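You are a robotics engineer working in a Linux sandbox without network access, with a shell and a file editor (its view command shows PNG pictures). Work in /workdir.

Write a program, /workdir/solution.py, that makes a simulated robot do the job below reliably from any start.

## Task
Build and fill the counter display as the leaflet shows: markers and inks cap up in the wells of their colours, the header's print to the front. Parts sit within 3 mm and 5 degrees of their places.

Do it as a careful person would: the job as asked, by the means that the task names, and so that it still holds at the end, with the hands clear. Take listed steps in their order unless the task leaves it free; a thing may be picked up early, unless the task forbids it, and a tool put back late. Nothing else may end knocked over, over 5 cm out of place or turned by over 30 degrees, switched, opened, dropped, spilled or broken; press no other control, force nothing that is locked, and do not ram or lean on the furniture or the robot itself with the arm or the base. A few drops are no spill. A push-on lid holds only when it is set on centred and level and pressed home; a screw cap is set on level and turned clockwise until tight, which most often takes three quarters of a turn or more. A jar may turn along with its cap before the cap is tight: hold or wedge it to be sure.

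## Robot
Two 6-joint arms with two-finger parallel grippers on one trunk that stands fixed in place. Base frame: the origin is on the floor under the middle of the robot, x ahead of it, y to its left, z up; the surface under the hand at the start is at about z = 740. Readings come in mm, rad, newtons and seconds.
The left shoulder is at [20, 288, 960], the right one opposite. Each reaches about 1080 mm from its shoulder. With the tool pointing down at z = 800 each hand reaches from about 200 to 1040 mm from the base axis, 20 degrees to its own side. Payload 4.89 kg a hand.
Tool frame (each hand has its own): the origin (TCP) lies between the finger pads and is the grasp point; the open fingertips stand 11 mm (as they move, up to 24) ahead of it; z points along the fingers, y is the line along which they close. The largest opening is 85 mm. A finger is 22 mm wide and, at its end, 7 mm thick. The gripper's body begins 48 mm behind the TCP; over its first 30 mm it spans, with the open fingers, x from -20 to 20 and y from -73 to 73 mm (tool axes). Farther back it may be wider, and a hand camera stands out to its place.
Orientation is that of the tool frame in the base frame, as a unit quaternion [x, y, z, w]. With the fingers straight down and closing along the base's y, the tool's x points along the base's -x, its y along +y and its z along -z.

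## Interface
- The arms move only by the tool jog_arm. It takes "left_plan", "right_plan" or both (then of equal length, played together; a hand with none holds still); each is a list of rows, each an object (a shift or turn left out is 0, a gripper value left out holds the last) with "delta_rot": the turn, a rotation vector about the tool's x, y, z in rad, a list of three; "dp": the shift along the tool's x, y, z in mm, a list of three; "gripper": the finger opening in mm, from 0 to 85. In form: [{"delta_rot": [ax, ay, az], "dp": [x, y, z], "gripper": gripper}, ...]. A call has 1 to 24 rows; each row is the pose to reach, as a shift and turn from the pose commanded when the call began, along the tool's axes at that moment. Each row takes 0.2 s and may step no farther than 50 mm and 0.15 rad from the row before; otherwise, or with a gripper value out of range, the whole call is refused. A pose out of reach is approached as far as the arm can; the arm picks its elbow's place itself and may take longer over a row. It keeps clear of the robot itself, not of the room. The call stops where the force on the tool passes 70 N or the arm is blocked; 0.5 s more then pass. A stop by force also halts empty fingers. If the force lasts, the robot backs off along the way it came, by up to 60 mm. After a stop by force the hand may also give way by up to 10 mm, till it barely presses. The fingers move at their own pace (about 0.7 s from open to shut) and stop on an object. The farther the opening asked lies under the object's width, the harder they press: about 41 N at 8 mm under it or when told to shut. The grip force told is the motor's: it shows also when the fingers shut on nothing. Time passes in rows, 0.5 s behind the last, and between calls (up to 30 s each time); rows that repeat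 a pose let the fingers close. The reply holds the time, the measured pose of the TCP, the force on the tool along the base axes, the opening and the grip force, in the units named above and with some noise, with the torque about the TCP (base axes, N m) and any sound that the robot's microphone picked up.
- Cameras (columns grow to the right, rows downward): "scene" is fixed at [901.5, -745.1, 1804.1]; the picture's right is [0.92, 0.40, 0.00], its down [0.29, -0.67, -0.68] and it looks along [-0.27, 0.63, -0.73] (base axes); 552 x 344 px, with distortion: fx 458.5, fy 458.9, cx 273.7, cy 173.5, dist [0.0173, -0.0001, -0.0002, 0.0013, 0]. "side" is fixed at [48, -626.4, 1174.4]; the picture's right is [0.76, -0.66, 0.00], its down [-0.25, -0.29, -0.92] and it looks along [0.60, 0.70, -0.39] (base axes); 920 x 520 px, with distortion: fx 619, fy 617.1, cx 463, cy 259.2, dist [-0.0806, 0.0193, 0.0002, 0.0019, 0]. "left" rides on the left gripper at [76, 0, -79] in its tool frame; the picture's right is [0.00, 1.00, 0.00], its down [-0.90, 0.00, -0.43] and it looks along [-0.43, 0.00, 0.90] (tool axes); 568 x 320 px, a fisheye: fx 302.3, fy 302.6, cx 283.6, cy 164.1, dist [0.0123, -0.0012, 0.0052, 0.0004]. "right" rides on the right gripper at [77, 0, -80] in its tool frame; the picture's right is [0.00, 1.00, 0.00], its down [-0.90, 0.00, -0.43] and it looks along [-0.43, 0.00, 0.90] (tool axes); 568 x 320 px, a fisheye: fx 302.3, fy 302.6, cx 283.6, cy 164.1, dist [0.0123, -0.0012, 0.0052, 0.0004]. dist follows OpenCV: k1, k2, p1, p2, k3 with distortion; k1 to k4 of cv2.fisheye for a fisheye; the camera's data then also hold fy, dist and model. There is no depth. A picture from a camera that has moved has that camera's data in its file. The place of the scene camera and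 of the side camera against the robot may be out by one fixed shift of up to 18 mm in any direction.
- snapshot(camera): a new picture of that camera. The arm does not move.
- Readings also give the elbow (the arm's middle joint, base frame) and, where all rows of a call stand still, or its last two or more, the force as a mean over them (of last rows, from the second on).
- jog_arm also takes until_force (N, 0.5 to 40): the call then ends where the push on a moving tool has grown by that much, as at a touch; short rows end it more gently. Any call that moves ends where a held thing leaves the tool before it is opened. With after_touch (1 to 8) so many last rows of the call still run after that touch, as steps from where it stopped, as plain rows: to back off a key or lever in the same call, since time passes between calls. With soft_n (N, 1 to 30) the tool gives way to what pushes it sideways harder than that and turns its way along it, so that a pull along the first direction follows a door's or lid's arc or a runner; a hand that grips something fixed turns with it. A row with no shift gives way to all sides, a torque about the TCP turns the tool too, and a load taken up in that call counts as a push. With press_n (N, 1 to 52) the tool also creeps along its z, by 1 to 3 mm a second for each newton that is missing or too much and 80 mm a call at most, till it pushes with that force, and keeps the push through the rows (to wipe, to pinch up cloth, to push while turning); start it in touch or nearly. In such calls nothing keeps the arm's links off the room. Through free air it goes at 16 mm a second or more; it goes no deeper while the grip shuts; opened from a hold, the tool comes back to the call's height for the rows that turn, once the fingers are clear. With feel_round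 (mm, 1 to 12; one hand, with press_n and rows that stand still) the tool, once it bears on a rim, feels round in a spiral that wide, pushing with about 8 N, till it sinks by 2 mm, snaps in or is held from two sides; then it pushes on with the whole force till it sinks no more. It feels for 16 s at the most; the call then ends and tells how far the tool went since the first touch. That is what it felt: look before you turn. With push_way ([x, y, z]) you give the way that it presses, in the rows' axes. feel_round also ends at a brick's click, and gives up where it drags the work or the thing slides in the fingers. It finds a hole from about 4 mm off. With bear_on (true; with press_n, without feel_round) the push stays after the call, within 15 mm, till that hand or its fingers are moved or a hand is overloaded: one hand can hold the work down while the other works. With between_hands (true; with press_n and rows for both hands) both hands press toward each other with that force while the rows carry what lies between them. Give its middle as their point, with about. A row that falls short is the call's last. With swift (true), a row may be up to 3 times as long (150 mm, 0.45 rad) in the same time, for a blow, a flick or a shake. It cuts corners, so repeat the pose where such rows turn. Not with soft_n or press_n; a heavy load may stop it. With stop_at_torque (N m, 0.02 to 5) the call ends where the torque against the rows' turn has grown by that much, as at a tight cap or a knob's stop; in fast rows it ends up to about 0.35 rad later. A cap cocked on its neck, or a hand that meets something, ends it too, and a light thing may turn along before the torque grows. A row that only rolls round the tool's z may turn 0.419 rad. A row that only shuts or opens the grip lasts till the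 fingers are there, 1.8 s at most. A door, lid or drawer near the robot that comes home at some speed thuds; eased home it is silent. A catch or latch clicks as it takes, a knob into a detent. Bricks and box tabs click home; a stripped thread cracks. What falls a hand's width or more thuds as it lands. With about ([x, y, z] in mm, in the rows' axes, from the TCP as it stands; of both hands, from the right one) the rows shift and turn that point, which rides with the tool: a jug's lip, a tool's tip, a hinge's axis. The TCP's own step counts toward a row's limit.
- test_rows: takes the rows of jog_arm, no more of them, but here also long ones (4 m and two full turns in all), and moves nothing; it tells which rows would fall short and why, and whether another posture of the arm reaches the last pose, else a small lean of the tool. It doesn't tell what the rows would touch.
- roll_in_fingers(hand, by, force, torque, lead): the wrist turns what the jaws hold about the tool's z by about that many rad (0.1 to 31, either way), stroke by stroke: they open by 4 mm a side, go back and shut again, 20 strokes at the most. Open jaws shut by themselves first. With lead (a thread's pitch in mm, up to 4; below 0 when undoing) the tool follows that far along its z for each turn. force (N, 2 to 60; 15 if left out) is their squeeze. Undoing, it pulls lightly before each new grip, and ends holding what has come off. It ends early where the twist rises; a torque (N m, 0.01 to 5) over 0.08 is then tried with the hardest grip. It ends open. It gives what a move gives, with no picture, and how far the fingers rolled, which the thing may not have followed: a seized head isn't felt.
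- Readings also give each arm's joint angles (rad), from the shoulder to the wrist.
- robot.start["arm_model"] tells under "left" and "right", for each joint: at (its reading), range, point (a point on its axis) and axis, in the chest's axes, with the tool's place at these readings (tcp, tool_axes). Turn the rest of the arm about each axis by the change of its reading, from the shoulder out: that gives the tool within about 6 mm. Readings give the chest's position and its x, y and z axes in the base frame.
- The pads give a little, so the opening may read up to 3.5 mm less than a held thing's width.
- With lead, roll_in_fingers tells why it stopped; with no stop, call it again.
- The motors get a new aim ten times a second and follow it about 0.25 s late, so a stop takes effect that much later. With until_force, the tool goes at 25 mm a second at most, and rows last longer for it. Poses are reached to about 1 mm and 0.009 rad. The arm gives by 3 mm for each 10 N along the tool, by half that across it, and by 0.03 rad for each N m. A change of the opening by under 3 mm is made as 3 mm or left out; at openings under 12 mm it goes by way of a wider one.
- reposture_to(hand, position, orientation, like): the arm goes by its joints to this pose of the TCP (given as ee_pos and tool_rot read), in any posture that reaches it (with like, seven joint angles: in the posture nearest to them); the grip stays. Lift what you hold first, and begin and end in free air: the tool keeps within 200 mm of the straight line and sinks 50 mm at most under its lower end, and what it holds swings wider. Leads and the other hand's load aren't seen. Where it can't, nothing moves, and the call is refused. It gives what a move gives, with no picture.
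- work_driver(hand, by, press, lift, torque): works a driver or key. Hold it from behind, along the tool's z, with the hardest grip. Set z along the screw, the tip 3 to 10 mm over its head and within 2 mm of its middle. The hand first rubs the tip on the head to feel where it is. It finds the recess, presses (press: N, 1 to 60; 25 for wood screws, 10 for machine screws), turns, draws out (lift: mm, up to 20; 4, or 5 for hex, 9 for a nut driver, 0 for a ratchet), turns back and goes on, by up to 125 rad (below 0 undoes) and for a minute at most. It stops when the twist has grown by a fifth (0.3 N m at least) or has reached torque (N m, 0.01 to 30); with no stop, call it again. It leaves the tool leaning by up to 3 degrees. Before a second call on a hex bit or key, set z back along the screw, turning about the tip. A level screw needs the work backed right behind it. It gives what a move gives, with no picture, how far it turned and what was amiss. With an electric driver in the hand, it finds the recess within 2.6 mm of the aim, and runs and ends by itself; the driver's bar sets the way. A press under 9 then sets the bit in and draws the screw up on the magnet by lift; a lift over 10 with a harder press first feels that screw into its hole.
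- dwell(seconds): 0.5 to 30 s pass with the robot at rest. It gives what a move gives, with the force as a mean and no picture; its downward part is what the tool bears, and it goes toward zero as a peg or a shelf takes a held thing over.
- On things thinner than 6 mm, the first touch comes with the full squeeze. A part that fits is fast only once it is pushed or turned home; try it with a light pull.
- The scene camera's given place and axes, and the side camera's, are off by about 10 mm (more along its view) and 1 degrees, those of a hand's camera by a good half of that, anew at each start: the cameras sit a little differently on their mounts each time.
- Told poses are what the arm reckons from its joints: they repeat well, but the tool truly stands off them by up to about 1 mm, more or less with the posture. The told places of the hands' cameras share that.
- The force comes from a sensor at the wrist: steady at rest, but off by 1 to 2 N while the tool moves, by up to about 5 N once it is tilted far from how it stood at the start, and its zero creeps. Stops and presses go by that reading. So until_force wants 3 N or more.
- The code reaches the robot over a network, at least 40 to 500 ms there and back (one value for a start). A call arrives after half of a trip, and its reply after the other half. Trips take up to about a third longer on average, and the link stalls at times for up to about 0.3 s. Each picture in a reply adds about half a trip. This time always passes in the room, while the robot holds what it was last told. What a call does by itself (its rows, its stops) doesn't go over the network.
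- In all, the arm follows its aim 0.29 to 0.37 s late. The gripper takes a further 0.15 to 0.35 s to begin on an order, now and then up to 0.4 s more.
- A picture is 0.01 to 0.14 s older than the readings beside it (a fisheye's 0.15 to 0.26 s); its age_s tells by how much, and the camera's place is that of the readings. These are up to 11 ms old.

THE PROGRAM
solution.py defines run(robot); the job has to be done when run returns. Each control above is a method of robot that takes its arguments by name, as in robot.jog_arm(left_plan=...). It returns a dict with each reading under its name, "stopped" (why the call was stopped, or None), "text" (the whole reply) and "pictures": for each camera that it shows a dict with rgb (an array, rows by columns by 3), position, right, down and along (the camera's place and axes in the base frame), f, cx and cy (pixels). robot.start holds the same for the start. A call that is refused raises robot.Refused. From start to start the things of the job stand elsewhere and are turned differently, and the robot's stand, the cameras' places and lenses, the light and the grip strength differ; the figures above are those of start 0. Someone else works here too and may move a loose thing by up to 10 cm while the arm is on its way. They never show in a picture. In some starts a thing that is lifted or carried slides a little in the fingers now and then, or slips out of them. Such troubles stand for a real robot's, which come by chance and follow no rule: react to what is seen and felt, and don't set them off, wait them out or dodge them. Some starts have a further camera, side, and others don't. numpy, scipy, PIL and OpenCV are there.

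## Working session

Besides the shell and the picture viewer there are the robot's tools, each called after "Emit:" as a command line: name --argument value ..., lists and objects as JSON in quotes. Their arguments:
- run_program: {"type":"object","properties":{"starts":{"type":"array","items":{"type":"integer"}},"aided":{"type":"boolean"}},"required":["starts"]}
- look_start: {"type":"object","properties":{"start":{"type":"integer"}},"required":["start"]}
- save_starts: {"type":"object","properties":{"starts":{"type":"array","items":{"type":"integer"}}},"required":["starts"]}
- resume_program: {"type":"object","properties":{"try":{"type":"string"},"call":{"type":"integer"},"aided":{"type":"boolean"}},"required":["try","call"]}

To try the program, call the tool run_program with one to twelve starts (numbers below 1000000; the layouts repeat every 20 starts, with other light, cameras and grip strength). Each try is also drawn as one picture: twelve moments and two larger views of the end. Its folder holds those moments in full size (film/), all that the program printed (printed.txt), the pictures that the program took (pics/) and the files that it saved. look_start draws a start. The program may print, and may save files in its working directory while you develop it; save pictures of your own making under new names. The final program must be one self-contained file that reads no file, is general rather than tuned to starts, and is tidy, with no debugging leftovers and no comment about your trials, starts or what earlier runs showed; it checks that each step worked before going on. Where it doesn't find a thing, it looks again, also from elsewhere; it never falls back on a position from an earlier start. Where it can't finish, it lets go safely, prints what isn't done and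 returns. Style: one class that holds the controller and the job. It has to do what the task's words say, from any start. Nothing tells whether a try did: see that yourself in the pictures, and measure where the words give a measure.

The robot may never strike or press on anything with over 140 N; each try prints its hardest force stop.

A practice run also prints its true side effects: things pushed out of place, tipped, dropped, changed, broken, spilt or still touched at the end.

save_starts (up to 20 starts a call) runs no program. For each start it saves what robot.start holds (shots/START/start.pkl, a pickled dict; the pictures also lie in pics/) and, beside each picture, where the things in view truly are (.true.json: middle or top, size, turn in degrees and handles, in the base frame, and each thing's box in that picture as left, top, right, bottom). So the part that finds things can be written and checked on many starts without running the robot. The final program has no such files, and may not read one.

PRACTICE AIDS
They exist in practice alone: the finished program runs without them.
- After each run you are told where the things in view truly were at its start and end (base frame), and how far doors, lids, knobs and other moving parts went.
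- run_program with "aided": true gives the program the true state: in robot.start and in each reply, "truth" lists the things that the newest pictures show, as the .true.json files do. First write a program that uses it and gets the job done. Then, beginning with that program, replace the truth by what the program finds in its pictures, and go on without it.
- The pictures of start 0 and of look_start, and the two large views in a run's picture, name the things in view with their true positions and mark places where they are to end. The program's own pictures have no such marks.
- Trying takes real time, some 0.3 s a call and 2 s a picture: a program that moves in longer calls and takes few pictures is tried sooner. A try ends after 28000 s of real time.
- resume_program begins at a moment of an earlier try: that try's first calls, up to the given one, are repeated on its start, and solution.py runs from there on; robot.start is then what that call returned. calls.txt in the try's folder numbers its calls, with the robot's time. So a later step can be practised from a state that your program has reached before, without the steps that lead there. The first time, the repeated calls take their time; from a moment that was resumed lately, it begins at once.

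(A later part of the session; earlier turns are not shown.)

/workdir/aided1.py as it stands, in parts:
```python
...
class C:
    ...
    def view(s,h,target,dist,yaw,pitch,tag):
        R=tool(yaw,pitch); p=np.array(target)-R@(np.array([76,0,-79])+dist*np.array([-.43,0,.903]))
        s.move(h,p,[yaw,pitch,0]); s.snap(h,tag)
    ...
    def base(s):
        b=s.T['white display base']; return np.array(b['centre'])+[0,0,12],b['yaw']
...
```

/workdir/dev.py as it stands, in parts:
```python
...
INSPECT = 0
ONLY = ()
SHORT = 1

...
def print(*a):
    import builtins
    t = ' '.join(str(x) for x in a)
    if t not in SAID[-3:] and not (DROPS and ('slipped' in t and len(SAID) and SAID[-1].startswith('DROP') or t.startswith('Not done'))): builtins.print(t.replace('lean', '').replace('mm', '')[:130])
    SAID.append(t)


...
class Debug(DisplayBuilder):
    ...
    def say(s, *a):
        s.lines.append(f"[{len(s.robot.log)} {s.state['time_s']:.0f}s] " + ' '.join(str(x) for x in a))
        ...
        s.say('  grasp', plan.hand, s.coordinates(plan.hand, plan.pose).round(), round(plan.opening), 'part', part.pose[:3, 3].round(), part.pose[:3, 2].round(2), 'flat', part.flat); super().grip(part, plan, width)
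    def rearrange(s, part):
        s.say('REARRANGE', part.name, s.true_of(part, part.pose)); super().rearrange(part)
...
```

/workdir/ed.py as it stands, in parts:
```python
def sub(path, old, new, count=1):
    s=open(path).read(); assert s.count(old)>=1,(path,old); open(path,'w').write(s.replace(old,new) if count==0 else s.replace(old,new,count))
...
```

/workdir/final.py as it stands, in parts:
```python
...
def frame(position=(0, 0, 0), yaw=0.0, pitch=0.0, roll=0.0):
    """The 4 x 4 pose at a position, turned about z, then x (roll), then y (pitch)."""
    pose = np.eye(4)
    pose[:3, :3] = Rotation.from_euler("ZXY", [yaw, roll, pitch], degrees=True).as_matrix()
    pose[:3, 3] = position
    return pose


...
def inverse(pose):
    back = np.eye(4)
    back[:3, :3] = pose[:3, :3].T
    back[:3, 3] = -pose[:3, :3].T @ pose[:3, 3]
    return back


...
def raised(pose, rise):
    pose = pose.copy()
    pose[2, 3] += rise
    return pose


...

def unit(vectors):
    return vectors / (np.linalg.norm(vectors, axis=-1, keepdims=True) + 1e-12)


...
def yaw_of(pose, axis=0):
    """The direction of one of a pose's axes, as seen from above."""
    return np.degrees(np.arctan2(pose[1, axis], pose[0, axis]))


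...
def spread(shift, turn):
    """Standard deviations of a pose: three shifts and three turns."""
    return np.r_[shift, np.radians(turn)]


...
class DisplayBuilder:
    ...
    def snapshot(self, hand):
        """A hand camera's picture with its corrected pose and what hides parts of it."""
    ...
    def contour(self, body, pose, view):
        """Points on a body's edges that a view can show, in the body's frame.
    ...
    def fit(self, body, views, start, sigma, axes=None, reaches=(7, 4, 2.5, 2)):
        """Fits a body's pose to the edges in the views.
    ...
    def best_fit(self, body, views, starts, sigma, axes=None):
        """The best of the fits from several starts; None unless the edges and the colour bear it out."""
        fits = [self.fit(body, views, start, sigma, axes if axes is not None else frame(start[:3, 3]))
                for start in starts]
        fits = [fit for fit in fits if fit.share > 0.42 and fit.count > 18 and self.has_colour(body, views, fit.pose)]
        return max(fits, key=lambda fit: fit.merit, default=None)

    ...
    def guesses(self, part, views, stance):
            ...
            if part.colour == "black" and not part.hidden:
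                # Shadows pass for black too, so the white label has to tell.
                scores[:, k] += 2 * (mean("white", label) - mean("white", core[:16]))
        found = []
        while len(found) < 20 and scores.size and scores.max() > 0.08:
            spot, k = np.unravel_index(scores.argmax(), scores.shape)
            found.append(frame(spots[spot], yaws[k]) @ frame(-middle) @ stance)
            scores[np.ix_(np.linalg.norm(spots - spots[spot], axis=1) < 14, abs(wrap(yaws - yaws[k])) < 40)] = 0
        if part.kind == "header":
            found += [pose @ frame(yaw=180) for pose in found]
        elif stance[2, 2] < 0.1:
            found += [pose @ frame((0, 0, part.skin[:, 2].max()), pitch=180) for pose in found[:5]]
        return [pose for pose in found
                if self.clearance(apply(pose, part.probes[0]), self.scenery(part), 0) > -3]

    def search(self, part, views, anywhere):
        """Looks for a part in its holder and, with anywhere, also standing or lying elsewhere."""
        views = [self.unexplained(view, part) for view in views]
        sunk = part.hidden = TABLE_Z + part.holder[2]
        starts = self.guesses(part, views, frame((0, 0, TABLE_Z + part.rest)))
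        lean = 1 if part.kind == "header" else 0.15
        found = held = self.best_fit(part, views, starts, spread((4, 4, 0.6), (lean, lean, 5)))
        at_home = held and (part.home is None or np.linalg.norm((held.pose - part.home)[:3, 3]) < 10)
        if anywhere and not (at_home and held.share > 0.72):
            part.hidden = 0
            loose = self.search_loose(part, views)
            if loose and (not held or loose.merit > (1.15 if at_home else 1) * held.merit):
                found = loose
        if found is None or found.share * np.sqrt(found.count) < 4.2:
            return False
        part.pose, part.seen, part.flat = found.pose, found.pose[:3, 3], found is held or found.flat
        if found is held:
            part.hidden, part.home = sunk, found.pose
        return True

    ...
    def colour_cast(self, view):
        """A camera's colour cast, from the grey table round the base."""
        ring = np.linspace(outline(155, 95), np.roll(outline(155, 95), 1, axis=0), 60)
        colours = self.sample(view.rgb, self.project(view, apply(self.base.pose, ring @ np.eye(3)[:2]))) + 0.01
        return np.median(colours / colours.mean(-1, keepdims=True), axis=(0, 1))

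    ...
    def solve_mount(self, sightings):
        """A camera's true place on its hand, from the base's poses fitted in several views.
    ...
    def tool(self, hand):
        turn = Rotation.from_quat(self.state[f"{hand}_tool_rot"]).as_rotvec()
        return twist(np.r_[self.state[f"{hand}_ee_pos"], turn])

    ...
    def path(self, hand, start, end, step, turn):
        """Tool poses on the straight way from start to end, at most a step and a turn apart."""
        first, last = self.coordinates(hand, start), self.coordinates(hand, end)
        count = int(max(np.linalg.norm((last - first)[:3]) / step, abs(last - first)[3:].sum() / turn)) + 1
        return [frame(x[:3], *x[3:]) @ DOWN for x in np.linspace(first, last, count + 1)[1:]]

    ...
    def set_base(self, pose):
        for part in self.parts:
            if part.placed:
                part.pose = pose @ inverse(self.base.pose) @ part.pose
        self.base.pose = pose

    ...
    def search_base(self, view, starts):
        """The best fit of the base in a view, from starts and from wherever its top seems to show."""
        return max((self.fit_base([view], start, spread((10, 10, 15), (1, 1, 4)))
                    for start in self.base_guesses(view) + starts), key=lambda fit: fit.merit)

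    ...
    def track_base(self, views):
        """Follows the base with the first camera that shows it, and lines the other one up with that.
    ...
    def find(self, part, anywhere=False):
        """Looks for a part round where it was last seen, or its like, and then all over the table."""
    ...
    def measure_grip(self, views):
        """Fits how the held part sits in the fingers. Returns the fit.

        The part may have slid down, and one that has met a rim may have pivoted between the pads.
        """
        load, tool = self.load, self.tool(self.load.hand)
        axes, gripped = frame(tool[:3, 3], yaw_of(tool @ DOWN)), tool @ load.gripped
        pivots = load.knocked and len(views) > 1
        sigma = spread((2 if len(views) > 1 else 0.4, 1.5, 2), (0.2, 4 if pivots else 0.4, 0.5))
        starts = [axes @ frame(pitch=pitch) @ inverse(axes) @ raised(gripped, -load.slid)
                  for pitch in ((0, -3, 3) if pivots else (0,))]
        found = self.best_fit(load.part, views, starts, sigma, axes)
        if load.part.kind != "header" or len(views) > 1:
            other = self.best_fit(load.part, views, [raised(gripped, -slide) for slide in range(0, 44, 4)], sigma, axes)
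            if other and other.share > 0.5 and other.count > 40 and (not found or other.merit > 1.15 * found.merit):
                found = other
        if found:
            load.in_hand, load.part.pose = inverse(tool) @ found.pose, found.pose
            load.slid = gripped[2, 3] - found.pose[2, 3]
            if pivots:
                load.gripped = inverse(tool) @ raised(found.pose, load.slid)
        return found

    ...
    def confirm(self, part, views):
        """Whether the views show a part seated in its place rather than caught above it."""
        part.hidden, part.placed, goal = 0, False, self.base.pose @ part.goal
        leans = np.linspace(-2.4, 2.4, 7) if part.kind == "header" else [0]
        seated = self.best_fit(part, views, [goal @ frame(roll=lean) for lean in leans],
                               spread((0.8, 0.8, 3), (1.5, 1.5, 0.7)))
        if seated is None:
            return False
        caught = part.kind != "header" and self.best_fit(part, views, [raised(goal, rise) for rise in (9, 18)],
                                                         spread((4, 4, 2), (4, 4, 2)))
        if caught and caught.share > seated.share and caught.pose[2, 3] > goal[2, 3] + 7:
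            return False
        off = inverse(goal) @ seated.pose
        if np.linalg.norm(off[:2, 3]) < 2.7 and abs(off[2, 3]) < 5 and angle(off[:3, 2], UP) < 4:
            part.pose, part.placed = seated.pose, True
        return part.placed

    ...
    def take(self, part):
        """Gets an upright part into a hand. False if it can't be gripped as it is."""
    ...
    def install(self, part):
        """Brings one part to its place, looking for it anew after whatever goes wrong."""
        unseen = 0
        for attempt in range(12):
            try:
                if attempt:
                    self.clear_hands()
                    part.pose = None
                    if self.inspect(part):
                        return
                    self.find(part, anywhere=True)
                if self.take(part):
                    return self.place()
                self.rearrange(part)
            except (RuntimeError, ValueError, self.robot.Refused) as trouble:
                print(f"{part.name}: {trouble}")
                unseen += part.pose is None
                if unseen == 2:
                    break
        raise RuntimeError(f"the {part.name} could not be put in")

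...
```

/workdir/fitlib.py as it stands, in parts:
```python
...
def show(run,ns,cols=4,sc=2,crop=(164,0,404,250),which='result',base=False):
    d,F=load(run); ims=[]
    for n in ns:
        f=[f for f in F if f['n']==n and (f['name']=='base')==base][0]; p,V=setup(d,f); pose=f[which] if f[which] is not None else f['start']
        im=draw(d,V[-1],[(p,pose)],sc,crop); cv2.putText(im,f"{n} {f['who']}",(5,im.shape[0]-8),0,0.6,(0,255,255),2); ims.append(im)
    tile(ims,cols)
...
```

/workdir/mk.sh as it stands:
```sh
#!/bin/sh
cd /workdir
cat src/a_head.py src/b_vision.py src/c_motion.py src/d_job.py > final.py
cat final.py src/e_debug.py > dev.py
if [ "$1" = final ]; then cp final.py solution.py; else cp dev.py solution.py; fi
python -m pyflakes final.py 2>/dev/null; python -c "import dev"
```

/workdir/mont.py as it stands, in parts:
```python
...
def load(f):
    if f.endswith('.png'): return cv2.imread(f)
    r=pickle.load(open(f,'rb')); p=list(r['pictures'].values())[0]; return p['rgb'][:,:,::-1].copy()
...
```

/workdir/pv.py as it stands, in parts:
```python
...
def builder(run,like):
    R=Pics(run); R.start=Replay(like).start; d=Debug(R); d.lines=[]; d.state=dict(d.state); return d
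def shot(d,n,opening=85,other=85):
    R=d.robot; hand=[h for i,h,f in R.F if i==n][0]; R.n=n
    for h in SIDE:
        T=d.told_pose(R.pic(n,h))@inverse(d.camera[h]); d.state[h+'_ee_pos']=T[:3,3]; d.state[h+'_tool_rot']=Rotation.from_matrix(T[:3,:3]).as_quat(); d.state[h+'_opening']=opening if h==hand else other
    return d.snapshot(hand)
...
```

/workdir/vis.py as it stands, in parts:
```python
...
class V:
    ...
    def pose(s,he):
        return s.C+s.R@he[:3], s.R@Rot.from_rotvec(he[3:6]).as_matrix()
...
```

View /workdir/m.png

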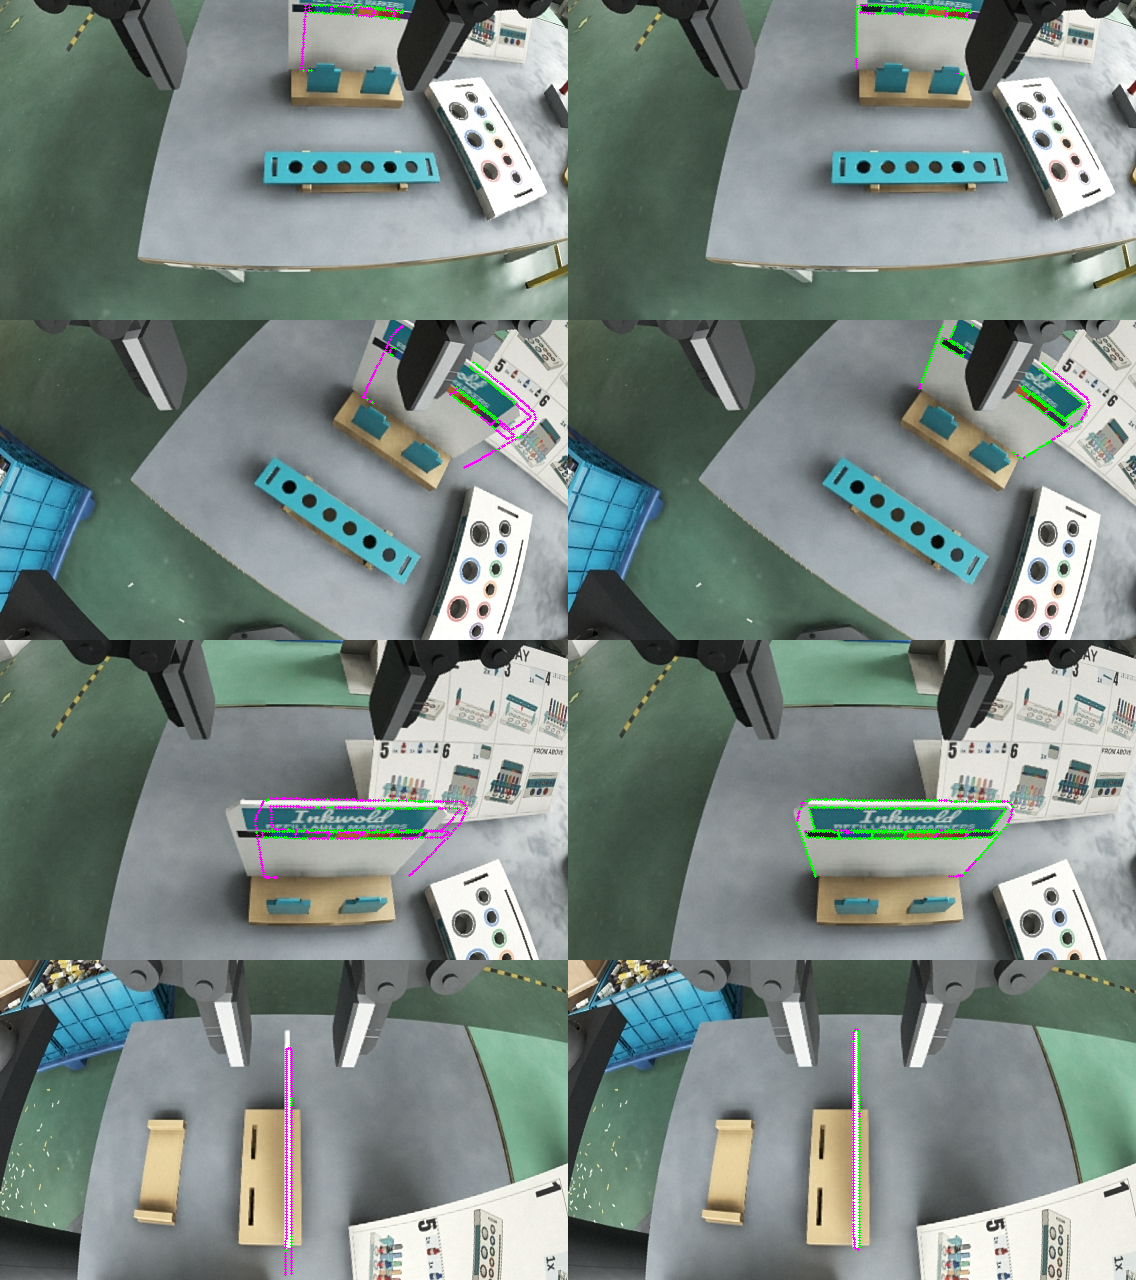

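```bash
cd /workdir && for r in runs/034_* runs/035_*; do echo -n "${r:5} "; grep -h "search header" $r/trace.txt | awk '{printf "%s %s %s %s %s %s %s | ", $6,$7,$8,$9,$10,$11,$12}'; echo; done; echo; echo lowest search shares; grep -h " search " runs/034_*/trace.txt runs/035_*/trace.txt | sed 's/^[^ ]* [^ ]* *//' | awk '{for(i=1;i<=NF;i++) if($i=="err"){print $(i-2),$(i-1),$0}}' | sort -n | head -30
```

```text
034_start1081 0.88 659 err [0.6 1.1 0.1] tilt | 
034_start1082 0.91 502 err [-0.7 1.5 -0. ] | 
034_start1083 0.87 301 err [-1.6 -0.3 0.1] tilt | 
034_start1084 0.77 369 err [-2.1 0.4 -0.2] tilt | 
034_start1085 0.85 493 err [0.2 0.8 0.2] tilt | 
034_start1086 0.77 727 err [-1.1 -0.5 -0.3] tilt | 
034_start1087 0.86 494 err [0. 0.4 0.1] tilt | 
034_start1088 0.89 566 err [-1.3 -0.7 0.1] tilt | 
034_start1089 0.63 523 err [ 1.1 -0.8 0.4] | 
034_start1103 0.8 246 err [-2.7 0.2 0.2] tilt | 
034_start1123 0.9 250 err [-2.5 0.1 0. ] | 
034_start2003 0.73 172 err [1.9 1.2 0.3] tilt | 
035_start1090 0.72 635 err [ 0.7 -0.9 0.1] | 
035_start1091 0.83 508 err [-0.2 -0.1 0.1] tilt | 
035_start1092 0.78 652 err [1.6 1.2 0.4] tilt | 
035_start1093 0.84 565 err [0.3 0.2 0.1] tilt | 
035_start1094 0.64 502 err [0.4 1.6 0.2] tilt | 
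035_start1095 0.82 694 err [0.9 0.8 0.3] tilt | 
035_start1096 0.84 769 err [ 0.1 -0.1 -0.2] | 
035_start1097 0.84 647 err [-1.5 1. 0.4] tilt | 
035_start1098 0.92 603 err [-1.2 -0.6 0.2] tilt | 
035_start1099 0.9 501 err [-0.8 -1.1 -0.3] tilt | 
035_start1100 0.91 603 err [-0.1 1.5 0.3] tilt | 
035_start1101 0.71 511 err [0.6 1.1 0.2] tilt | 

lowest search shares
0.59 61 search purple marker 5 0.59 61 err [-9.   3.2  0.4] tilt 0.0/0
0.63 523 search header 40 0.63 523 err [ 1.1 -0.8  0.4] tilt 0.4/1
0.63 71 search red ink 8 0.63 71 err [-1.5 -0.4  0.1] tilt 0.0/0
0.64 502 search header 40 0.64 502 err [0.4 1.6 0.2] tilt 0.3/1
0.66 87 search orange marker 14 0.66 87 err [ 1.4 -0.1  0.4] tilt 0.0/0
0.67 104 search black ink 20 0.67 104 err [ 0.6 -0.3 -0.1] tilt 0.0/0
0.67 107 search red ink 6 0.67 107 err [ 1.  -0.5 -0. ] tilt 0.0/0
0.67 72 search red ink 4 0.67 72 err [-1.   0.   0.1] tilt 0.0/0
0.67 76 search black ink 20 0.67 76 err [0.8 0.1 0.1] tilt 0.0/0
0.68 79 search black ink 19 0.68 79 err [0.7 0.1 0.2] tilt 0.0/0
0.69 77 search black ink 20 0.69 77 err [-1.5  0.2  0.1] tilt 0.0/0
0.69 80 search black ink 20 0.69 80 err [-0.4 -1.7  0.1] tilt 0.0/0
0.71 511 search header 40 0.71 511 err [0.6 1.1 0.2] tilt 0.4/1
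0.71 77 search black ink 20 0.71 77 err [-0.8 -0.5  0.1] tilt 0.0/0
0.71 82 search black ink 19 0.71 82 err [ 1.  -0.6  0.1] tilt 0.0/0
0.71 82 search red ink 4 0.71 82 err [ 1.1 -0.9  0. ] tilt 0.0/0
0.71 84 search red ink 6 0.71 84 err [ 1.  -0.8  0.1] tilt 0.0/0
0.72 120 search blue ink 14 0.72 120 err [ 1.2 -0.7 -0.1] tilt 0.0/0
0.72 635 search header 40 0.72 635 err [ 0.7 -0.9  0.1] tilt 0.7/1
0.72 86 search red ink 9 0.72 86 err [-1.2 -2.5  0. ] tilt 0.0/0
0.73 172 search header 40 0.73 172 err [1.9 1.2 0.3] tilt 0.7/1
0.73 66 search black ink 19 0.73 66 err [-1.2 -0.2 -0. ] tilt 0.0/0
0.73 84 search black ink 20 0.73 84 err [ 2.  -0.1 -0.1] tilt 0.0/0
0.74 68 search purple marker 3 0.74 68 err [ 0.4 -0.7  0.3] tilt 0.0/0
0.74 75 search black ink 18 0.74 75 err [0.3 0.9 0. ] tilt 0.0/0
0.74 86 search black ink 20 0.74 86 err [-1.   0.3 -0. ] tilt 0.0/0
0.74 90 search black ink 15 0.74 90 err [1.7 0.5 0.1] tilt 0.0/0
0.75 46 search black marker 20 0.75 46 err [-3.5  1.3  0.6] tilt 0.0/0
0.75 57 search blue marker 6 0.75 57 err [-1.2  0.6  0.3] tilt 0.0/0
0.75 84 search black ink 20 0.75 84 err [-0.3 -0.6  0.1] tilt 0.0/0
```

```bash
cd /workdir && for r in runs/034_start1083 runs/035_start1095; do sed -n '/INSTALL header/,$p' $r/trace.txt | cut -c1-130; done; cat ed.py; cat u7.py; nproc
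```

```text
[536 955s] INSTALL header
[543 963s]   grasp left [717. 200. 926.  90.  -0.   1.] 34 part [716. 200. 744.] [ 0.01 -0.    1.  ] flat True
[548 973s]    follow header 1 0.99 156 err [-3.1 -0.3  0.1] tilt 0.5/1
[555 986s]    follow header 1 0.99 212 err [-0.5 -0.3  0.1] tilt 1.2/1
[558 992s]    follow header 1 1.0 163 err [-0.5 -0.3  0.1] tilt 1.2/1
[560 996s]   push [ 0.3 -0.7  0.2]
[562 999s]    measure_grip header 1 0.84 104 err [-0.1 -0.1 -0.4] tilt 0.5/0
[562 999s]    slide 0.9 [  1.6  -0.5 183.6] y 0.65
[575 1016s]    base left 1.0 123 [587. -50. 740.] -167.3
[575 1016s]    base right 0.74 196 [588.9 -49.7 740. ] -167.3
[575 1016s]    measure_grip header 1 0.9 177 err [-1.   0.2 -0.6] tilt 0.3/0
[575 1016s]    measure_grip header 11 0.9 177 err [-1.   0.2 -0.5] tilt 0.3/0
[575 1016s]    slide 0.1 [  1.8   0.  182.8] y 0.21
[583 1033s]    base left 1.0 106 [586.9 -49.7 739.7] -167.3
[583 1033s]    base right 0.59 89 [588.8 -49.6 740. ] -167.3
[583 1033s]    measure_grip header 1 0.92 172 err [ 0.6  0.7 -0.9] tilt 0.4/0
[583 1033s]    measure_grip header 11 0.92 172 err [ 0.6  0.7 -0.9] tilt 0.4/0
[583 1033s]    slide 0.4 [  0.2   0.2 183.1] y 0.39
[588 1045s]   touch [1.2 0.3 6.3] [-0.5, -1.7, 1.1] 
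[594 1051s]    confirm header 7 0.85 293 err [ 0.4  0.3 -0.3] tilt 2.3/2
[594 1051s]    base left 1.0 383 [586.9 -49.8 739.9] -167.4
[594 1051s]    base right 0.97 88 [588.8 -49.9 740.1] -167.3
[594 1051s]    confirm header 7 0.86 298 err [-0.8  0.  -0.4] tilt 2.3/2
[611 1084s]    confirm header 7 0.86 297 err [ 0.4  0.2 -0.5] tilt 2.3/2
[611 1084s]    base left 1.0 386 [587.  -49.9 739.9] -167.4
[611 1084s]    base right 0.97 88 [588.7 -49.7 740. ] -167.3
[611 1084s]    confirm header 7 0.88 301 err [-0.8 -0.1 -0.5] tilt 2.3/2
[627 1116s]    confirm header 7 0.81 249 err [ 1.  -0.  -0.6] tilt 0.9/1
[627 1116s]    base left 1.0 397 [586.7 -49.9 739.8] -167.4
[627 1116s]    base right 0.98 90 [588.8 -49.6 740. ] -167.3
[627 1116s]    confirm header 7 0.8 247 err [-0.6 -0.3 -0.7] tilt 0.8/1
[628 1116s] DONE header 1 [ 0.1  0.1 -0.5] [ 0.057 -0.741]
[628 1116s] CLEAR
[524 946s] INSTALL header
[531 956s]   grasp left [618. 351. 926. -90.   0.   0.] 34 part [620. 351. 744.] [-0.01 -0.    1.  ] flat True
[536 965s]    follow header 1 1.0 173 err [1.4 0.8 0.3] tilt 0.9/1
[540 974s]    follow header 1 0.99 191 err [2.  0.8 0.3] tilt 0.9/1
[543 980s]    follow header 1 0.99 184 err [2.  0.8 0.3] tilt 0.9/1
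[545 984s]   push [-0.8  0.5 -0.3]
[547 987s]    measure_grip header 1 0.58 71 err [1.6 0.7 0.1] tilt 0.2/0
[547 987s]    slide -0.3 [ -0.4   1.3 181.9] y 0.92
[560 1006s]    base left 0.99 175 [501.8  46.4 740. ] 45.7
[560 1006s]    base right 0.97 245 [500.  46. 740.] 45.5
[560 1006s]    measure_grip header 1 0.89 177 err [ 1.1 -0.4 -0. ] tilt 0.2/0
[560 1006s]    measure_grip header 11 0.9 178 err [ 1.1 -0.4 -0.1] tilt 0.2/0
[560 1006s]    slide 4.7 [ -1.4  -0.6 186.9] y -0.35
[568 1024s]    base left 1.0 230 [501.3  47.  740.3] 45.7
[568 1024s]    base right 0.96 244 [500.  46. 740.] 45.5
[568 1024s]    measure_grip header 1 0.88 381 err [1.2 0.4 0.7] tilt 0.4/0
[568 1024s]    measure_grip header 11 0.89 385 err [1.2 0.4 0.6] tilt 0.4/0
[568 1024s]    slide 3.9 [ -2.   -0.  186.1] y -0.04
[573 1036s]   touch [ 0.6 -0.6 10.3] [-0.9, -0.2, 1.4] 
[579 1042s]    confirm header 7 0.93 597 err [ 0.1 -0.7  0.6] tilt 2.3/2
[579 1042s]    base left 1.0 202 [501.9  46.8 740. ] 45.7
[579 1042s]    base right 0.96 237 [500.   45.9 740. ] 45.5
[579 1042s]    confirm header 7 0.94 600 err [1.1 0.  0.4] tilt 2.4/2
[594 1073s]    confirm header 7 0.87 499 err [ 1.  -0.3  0.6] tilt 0.8/1
[594 1073s]    base left 1.0 352 [501.4  46.8 740.2] 45.7
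[594 1073s]    base right 0.97 245 [500.  46. 740.] 45.5
[594 1073s]    confirm header 7 0.88 507 err [1.4 0.3 0.5] tilt 0.8/1
[595 1073s] DONE header 1 [0.2 0.2 0.3] [ 0.057 -0.798]
[595 1073s] CLEAR
def sub(path, old, new, count=1):
    s=open(path).read(); assert s.count(old)>=1,(path,old); open(path,'w').write(s.replace(old,new) if count==0 else s.replace(old,new,count))
def between(path,a,b,new):
    s=open(path).read(); i=s.index(a); j=s.index(b,i); open(path,'w').write(s[:i]+new+s[j:])
A,B,C,D,E='src/a_head.py','src/b_vision.py','src/c_motion.py','src/d_job.py','src/e_debug.py'
import glob,re,sys,numpy as np
for r in sorted(sum([glob.glob(f'runs/{a}*') for a in sys.argv[1:]],[])):
    T=open(r+'/trace.txt').read(); 
    S=[(m[1],float(m[2]),int(m[3])) for m in re.finditer(r'search (.*?) \d+ ([\d.]+) (\d+)',T)]
    t=re.search(r'\[(\d+) (\d+)s\] INSTALL first',T)
    print(r[-4:],t and t.groups(),sorted(S,key=lambda s:s[1]*s[2]**.5)[:2])
2
```

```bash
cd /workdir && cat > pw.py <<'E'
from pv import *
import glob
LIKE=sorted(glob.glob('runs/035_*'))[0][5:]
def setup(run):
    d=builder(run,run if os.path.exists(f'runs/{run}/log.pkl') else LIKE); R=d.robot
    for hand in ('right','left'):
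        N=[i for i,h,f in R.F if h==hand and i>0][:6]; S=[]
        for n in N:
            v=shot(d,n); v.other_hand=[]; f=d.search_base(v,[])
            if f.share>.7: S.append((v,f.pose))
        d.mount[hand],pose,w=d.solve_mount(S); d.set_base(pose); d.tint[hand]=d.colour_cast(S[0][0])
    return d
def cached(run):
    f=f'cache/{run}.pkl'; os.makedirs('cache',exist_ok=True)
    if not os.path.exists(f):
        d=setup(run); pickle.dump((d.mount,d.tint,d.base.pose),open(f,'wb'))
    d=builder(run,run if os.path.exists(f'runs/{run}/log.pkl') else LIKE); d.mount,d.tint,d.base.pose=pickle.load(open(f,'rb')); return d
def filled(d):
    for p in d.parts[:-1]: p.pose=d.base.pose@p.goal; p.placed=True
RUNS=[r[5:] for r in sorted(glob.glob('runs/03[456]_*'))]
E
cat > w2.py <<'E'
from pw import *
for run in RUNS[int(sys.argv[1])::2]:
    d=cached(run); filled(d); H=d.parts[-1]; H.hidden=0
    (a,ha,_),(b,hb,_),(c,hc,_)=d.robot.F[-3:]
    if not (ha==hb!=hc): print(run,'no watcher',ha,hb,hc); continue
    V=[shot(d,a,34),shot(d,b,34),shot(d,c,85,34)]
    d.confirm(H,V); W=d.track_base(V); ok=d.confirm(H,W or V); V=W or V
    if H.pose is None: print(run,'unconfirmed'); continue
    tiny=spread((1,1,1),(.3,.3,.3))
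    f=[d.fit(H,[v],H.pose,tiny,frame(H.pose[:3,3])) for v in V]
    print(run,ok,bool(W),[(round(x.share,2),x.count) for x in f],len(d.contour(H,H.pose,V[2])[0]),flush=True)
E
(python w2.py 0 > o0.txt 2>&1 & python w2.py 1 > o1.txt 2>&1; wait); sort o0.txt o1.txt
```

```text
034_start1081 no watcher left right left
034_start1082 no watcher left right left
034_start1083 no watcher left right left
034_start1084 no watcher left right left
034_start1085 no watcher left right left
034_start1086 no watcher left right left
034_start1087 no watcher left right left
034_start1088 no watcher left right left
034_start1089 no watcher left right left
034_start1103 no watcher left right left
034_start1123 no watcher left right left
034_start2003 no watcher left right left
035_start1090 no watcher left right left
035_start1091 no watcher left right left
035_start1092 no watcher left right left
035_start1093 no watcher left right left
035_start1094 no watcher left right left
035_start1095 no watcher left right left
035_start1096 no watcher left right left
035_start1097 no watcher left right left
035_start1098 no watcher left right left
035_start1099 no watcher left right left
035_start1100 no watcher left right left
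035_start1101 no watcher left right left
036_start3000 True True [(np.float64(0.4), 25), (np.float64(0.71), 67), (np.float64(0.9), 347)] 385
036_start3001 True True [(np.float64(0.79), 88), (np.float64(0.67), 67), (np.float64(0.73), 88)] 121
036_start3002 True True [(np.float64(0.71), 45), (np.float64(0.55), 53), (np.float64(0.9), 116)] 129
036_start3003 True True [(np.float64(0.77), 76), (np.float64(0.76), 45), (np.float64(0.23), 16)] 130
036_start3004 True True [(np.float64(0.57), 40), (np.float64(0.72), 63), (np.float64(0.89), 332)] 373
036_start3005 True True [(np.float64(0.63), 69), (np.float64(0.87), 80), (np.float64(0.91), 349)] 382
036_start3006 True True [(0.0, 0), (np.float64(0.59), 36), (np.float64(0.88), 326)] 371
036_start3007 True True [(np.float64(0.57), 64), (np.float64(0.75), 116), (np.float64(0.89), 108)] 123
036_start3008 True True [(np.float64(0.59), 33), (np.float64(0.96), 104), (np.float64(0.91), 115)] 126
036_start3009 True True [(np.float64(0.33), 22), (np.float64(0.8), 78), (np.float64(0.88), 313)] 356
```

```bash
cd /workdir && sed -i "s/=d.robot.F\[-3:\]/=d.robot.F[-3:] if run>'036' else d.robot.F[-4:-1]/; s/round(x.share,2)/round(float(x.share),2)/" w2.py && (python w2.py 0 > o0.txt 2>&1 & python w2.py 1 > o1.txt 2>&1; wait); sort o0.txt o1.txt
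```

```text
034_start1081 True True [(0.8, 86), (0.83, 78), (0.76, 92)] 121
034_start1082 True True [(0.79, 87), (0.8, 51), (0.71, 89)] 126
034_start1083 True True [(0.47, 30), (0.86, 101), (0.9, 115)] 128
034_start1084 True True [(0.0, 0), (0.99, 105), (0.9, 328)] 365
034_start1085 True True [(0.35, 25), (0.65, 56), (0.94, 346)] 368
034_start1086 True True [(0.6, 59), (0.36, 27), (0.9, 341)] 377
034_start1087 True True [(0.67, 47), (0.69, 54), (0.91, 120)] 132
034_start1088 True True [(0.43, 27), (0.75, 68), (0.87, 105)] 121
034_start1089 True True [(0.28, 16), (0.84, 76), (0.9, 316)] 351
034_start1103 True True [(0.0, 0), (0.88, 95), (0.9, 113)] 126
034_start1123 True True [(0.73, 40), (0.95, 88), (0.91, 119)] 130
034_start2003 True True [(0.51, 27), (0.91, 94), (0.77, 99)] 127
035_start1090 True True [(0.0, 0), (1.0, 111), (0.94, 368)] 390
035_start1091 True True [(0.82, 46), (0.7, 64), (0.72, 276)] 386
035_start1092 True True [(0.48, 50), (0.61, 54), (0.92, 341)] 369
035_start1093 True True [(0.32, 20), (0.77, 72), (0.89, 334)] 378
035_start1094 True True [(0.61, 62), (0.79, 72), (0.9, 116)] 129
035_start1095 True True [(0.83, 85), (0.85, 83), (0.9, 340)] 379
035_start1096 True True [(0.78, 82), (0.97, 105), (0.91, 325)] 357
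035_start1097 True True [(0.77, 89), (0.76, 70), (0.89, 115)] 129
035_start1098 True True [(0.68, 76), (0.64, 61), (0.94, 358)] 382
035_start1099 True True [(0.96, 51), (1.0, 108), (0.9, 338)] 376
035_start1100 True True [(0.4, 26), (0.71, 71), (0.93, 350)] 375
035_start1101 True True [(0.74, 87), (0.7, 63), (0.67, 80)] 119
036_start3000 True True [(0.4, 25), (0.71, 67), (0.9, 347)] 385
036_start3001 True True [(0.79, 88), (0.67, 67), (0.73, 88)] 121
036_start3002 True True [(0.71, 45), (0.55, 53), (0.9, 116)] 129
036_start3003 True True [(0.77, 76), (0.76, 45), (0.23, 16)] 130
036_start3004 True True [(0.57, 40), (0.72, 63), (0.89, 332)] 373
036_start3005 True True [(0.63, 69), (0.87, 80), (0.91, 349)] 382
036_start3006 True True [(0.0, 0), (0.59, 36), (0.88, 326)] 371
036_start3007 True True [(0.57, 64), (0.75, 116), (0.89, 108)] 123
036_start3008 True True [(0.59, 33), (0.96, 104), (0.91, 115)] 126
036_start3009 True True [(0.33, 22), (0.8, 78), (0.88, 313)] 356
```

```bash
cd /workdir && cat > x1.py <<'E'
from ed import *
sub(A,'''def unit(vectors):''','''def lengthwise(pose):
    """Poses along a pose's x. The long edges of a board fit nearly as well in any of them."""
    return [pose @ frame((x, 0, 0)) for x in range(-42, 43, 7)]


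def unit(vectors):''')
sub(B,'''        found = held = self.best_fit(part, views, starts, spread((4, 4, 0.6), (lean, lean, 5)))
''','''        sigma = spread((4, 4, 0.6), (lean, lean, 5))
        found = held = self.best_fit(part, views, starts, sigma)
        if held and part.kind == "header":
            found = held = self.best_fit(part, views, lengthwise(held.pose), sigma)
''')
sub(B,'''        if found is None or found.share * np.sqrt(found.count) < 4.2:
''','''        if not found or found.share * np.sqrt(found.count) < 4.2 or part.kind == "header" and found.share < 0.55:
''')
sub(D,'''            other = self.best_fit(load.part, views, [raised(gripped, -slide) for slide in range(0, 44, 4)], sigma, axes)
''','''            others = [raised(gripped, -slide) for slide in range(0, 44, 4)]
            others += lengthwise(starts[0]) if load.part.kind == "header" else []
            other = self.best_fit(load.part, views, others, sigma, axes)
''')
sub(D,'''        caught = part.kind != "header" and self.best_fit(part, views, [raised(goal, rise) for rise in (9, 18)],
                                                         spread((4, 4, 2), (4, 4, 2)))
        if caught and caught.share > seated.share and caught.pose[2, 3] > goal[2, 3] + 7:
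            return False
''','''        if part.kind == "header":
            # The hand over it sees only its edge, so the other hand's view has to bear the fit out alone.
            side_views = [view for view in views if view.hand != views[0].hand]
            if side_views and not self.best_fit(part, side_views, [seated.pose], spread((1, 1, 1), (0.3, 0.3, 0.3))):
                return False
        else:
            caught = self.best_fit(part, views, [raised(goal, rise) for rise in (9, 18)], spread((4, 4, 2), (4, 4, 2)))
            if caught and caught.share > seated.share and caught.pose[2, 3] > goal[2, 3] + 7:
                return False
''')
sub(D,'''                    self.find(part, anywhere=True)
''','''                    self.find(part, anywhere=True)
                elif part.kind == "header":
                    # From above, where it is taken, a shift along its length would not show.
                    self.find(part)
''')
E
python x1.py && ./mk.sh && cat > w3.py <<'E'
from pw import *
d=cached('036_start3003'); H=d.parts[-1]
def views(N):
    V=[shot(d,n) for n in N]
    for v in V: v.other_hand=[]
    return V
d.search(d.parts[2],views((109,114)),False)
for N,a in (((109,114),False),((120,126),False),((120,126,130),True),((130,138),False)):
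    V=views(N); H.pose=None; H.home=None; d.lines=[]
    ok=d.search(H,V,a); print(N,ok,d.lines[:3], ok and (H.pose[:3,3],yaw_of(H.pose),H.hidden))
filled(d); H.hidden=0
shot(d,614,34); true=H.pose; wrong=true@frame((22.4,0,0)); print(wrong[:3,3]); T=d.tool('left'); ih=inverse(T)@wrong
d.load=Record(hand='left',part=H,gripped=ih,in_hand=ih,slid=0.,knocked=False); print('true in hand',(inverse(T)@true)[:3,3],ih[:3,3])
for a,b in ((631,632),(639,640),(647,648),(657,658),(663,664),(666,667)):
    d.lines=[]; shot(d,b,85,3); vb=d.snapshot('right'); va=shot(d,a,3,85); d.robot.n=b; d.state['left_opening']=3; vb=d.snapshot('right'); H.pose=d.tool('left')@d.load.in_hand
    V=d.track_base([va,vb]); d.measure_grip(V); print(a,[l[9:] for l in d.lines]); d.load.knocked=a>635
d.lines=[]; V=[shot(d,672,34),shot(d,674,34),shot(d,675,85,34)]; d.confirm(H,V); print(d.confirm(H,d.track_base(V) or V),d.lines)
E
python w3.py
```

```text
(109, 114) False [] False
(120, 126) False [] False
(120, 126, 130) True ['[1 0s]    search header 40 0.43 200 ', '[1 0s]    search header 13 0.83 421 '] (array([720.47, 199.21, 744.39]), np.float64(-90.34660397819705), 762.0)
(130, 138) True ['[1 0s]    search header 40 0.84 620 ', '[1 0s]    search header 13 0.87 641 '] (array([721.31, 200.05, 743.82]), np.float64(-89.76682737130763), 762.0)
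[721.4  177.65 743.73]
true in hand [-24.72  -4.08 182.56] [ -2.32  -4.12 182.51]
631 [' base left 0.99 127 [589.5 -51.2 740. ] -167.2', ' base right 0.84 203 [587.4 -51.1 739.9] -167.2', ' measure_grip header 1 0.48 84 ', ' measure_grip header 24 0.54 101 ', ' slide 1.4 [-21.3  -6.2 183.9] y -1.44']
639 [' base left 1.0 126 [589.2 -50.9 739.8] -167.1', ' base right 0.84 81 [587.3 -50.8 740. ] -167.3', ' measure_grip header 1 0.42 69 ', ' measure_grip header 24 0.65 115 ', ' slide 1.8 [-22.2  -6.  184.6] y -1.32']
647 [' base left 1.0 127 [589.3 -51.  739.9] -167.1', ' base right 0.87 82 [587.4 -50.8 739.9] -167.2', ' measure_grip header 3 0.69 108 ', ' measure_grip header 24 0.91 162 ', ' slide 0.3 [-40.   -6.1 182.9] y -1.33']
657 [' base left 0.99 165 [589.3 -51.2 739.6] -167.2', ' base right 0.89 82 [587.6 -50.8 739.9] -167.2', ' measure_grip header 3 0.54 86 ', ' measure_grip header 24 0.63 76 ', ' slide -4.3 [-63.5  -6.5 176.1] y -1.67']
663 [' base left 1.0 148 [589.2 -51.  739.5] -167.1', ' base right 0.91 87 [587.7 -50.9 739.9] -167.2', ' measure_grip header 3 0.85 143 ', ' measure_grip header 24 0.85 143 ', ' slide -8.5 [-67.4  -5.7 171.4] y -1.14']
666 [' base left 1.0 153 [589.4 -51.  739.4] -167.2', ' base right 0.74 114 [587.6 -51.  740. ] -167.2', ' measure_grip header 3 0.82 146 ', ' measure_grip header 24 0.82 146 ', ' slide -8.5 [-67.8  -5.3 171.4] y -0.91']
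False ['[1 0s]    confirm header 7 0.47 104 ', '[1 0s]    confirm header NONE 0.15 10 True ', '[1 0s]    base left 1.0 414 [589.7 -50.9 739.7] -167.1', '[1 0s]    base right 0.58 89 [587.7 -50.7 739.9] -167.2', '[1 0s]    confirm header 7 0.46 102 ', '[1 0s]    confirm header NONE 0.15 10 True ']
```

```bash
cd /workdir && cat > x2.py <<'E'
from ed import *
sub(E,'ONLY = ()',"ONLY = ('header',)\nSHIFT = 1")
sub(E,'SHORT = 1','SHORT = 0')
sub(E,'''    def rearrange(s, part):''','''    def take(s, part):
        if SHIFT and part.kind == 'header' and not any('SHIFT' in n for n in s.notes):
            g = np.random.default_rng(len(s.robot.log) + int(s.base.pose[0, 3] * 100)); x = g.uniform(6, 38) * g.choice((-1, 1))
            part.pose = part.pose @ frame((x, 0, 0)); s.notes.append(f'SHIFT{x:.0f}'); s.say('SHIFT', x)
        return super().take(part)
    def rearrange(s, part):''')
E
python x2.py && ./mk.sh && cat endoff.py
```

```text
import sys,pickle,numpy as np
from scipy.optimize import least_squares
M=dict(black=-85, blue=-51, green=-17, orange=17, red=51, purple=85); I=dict(black=-60, blue=0, red=60)
def offsets(T):
    b=[t for t in T if 'base' in t['name']][0]; out={}
    a=np.radians(b['yaw']); R=np.array([[np.cos(a),-np.sin(a)],[np.sin(a),np.cos(a)]])
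    for t in T:
        n=t['name']; p=(np.array(t['centre'][:2])-b['centre'][:2])@R; c=n.split()[0]
        g=(114*np.sign(p[0]),10) if 'cheek' in n else (0,10) if 'bridge' in n else (0,56) if 'header' in n else (M[c],10) if 'refill marker' in n else (I[c],-40) if 'ink refill' in n else None
        if g is not None: out[n+(str(g[0]) if 'cheek' in n else '')]=(np.linalg.norm(p-g),t['centre'][2],t['tilt'])
    return out
for r in sys.argv[1:]:
    L=pickle.load(open(r+'/log.pkl','rb')); T=[e[2]['truth'] for e in L if 'truth' in e[2]][-1]
    o=offsets(T); w=sorted(o,key=lambda k:-o[k][0])
    print(r[-13:],len(o),[(k.replace(' refill',''),round(float(o[k][0]),1)) for k in w[:3]],'tilt',max(v[2] for v in o.values()))
```

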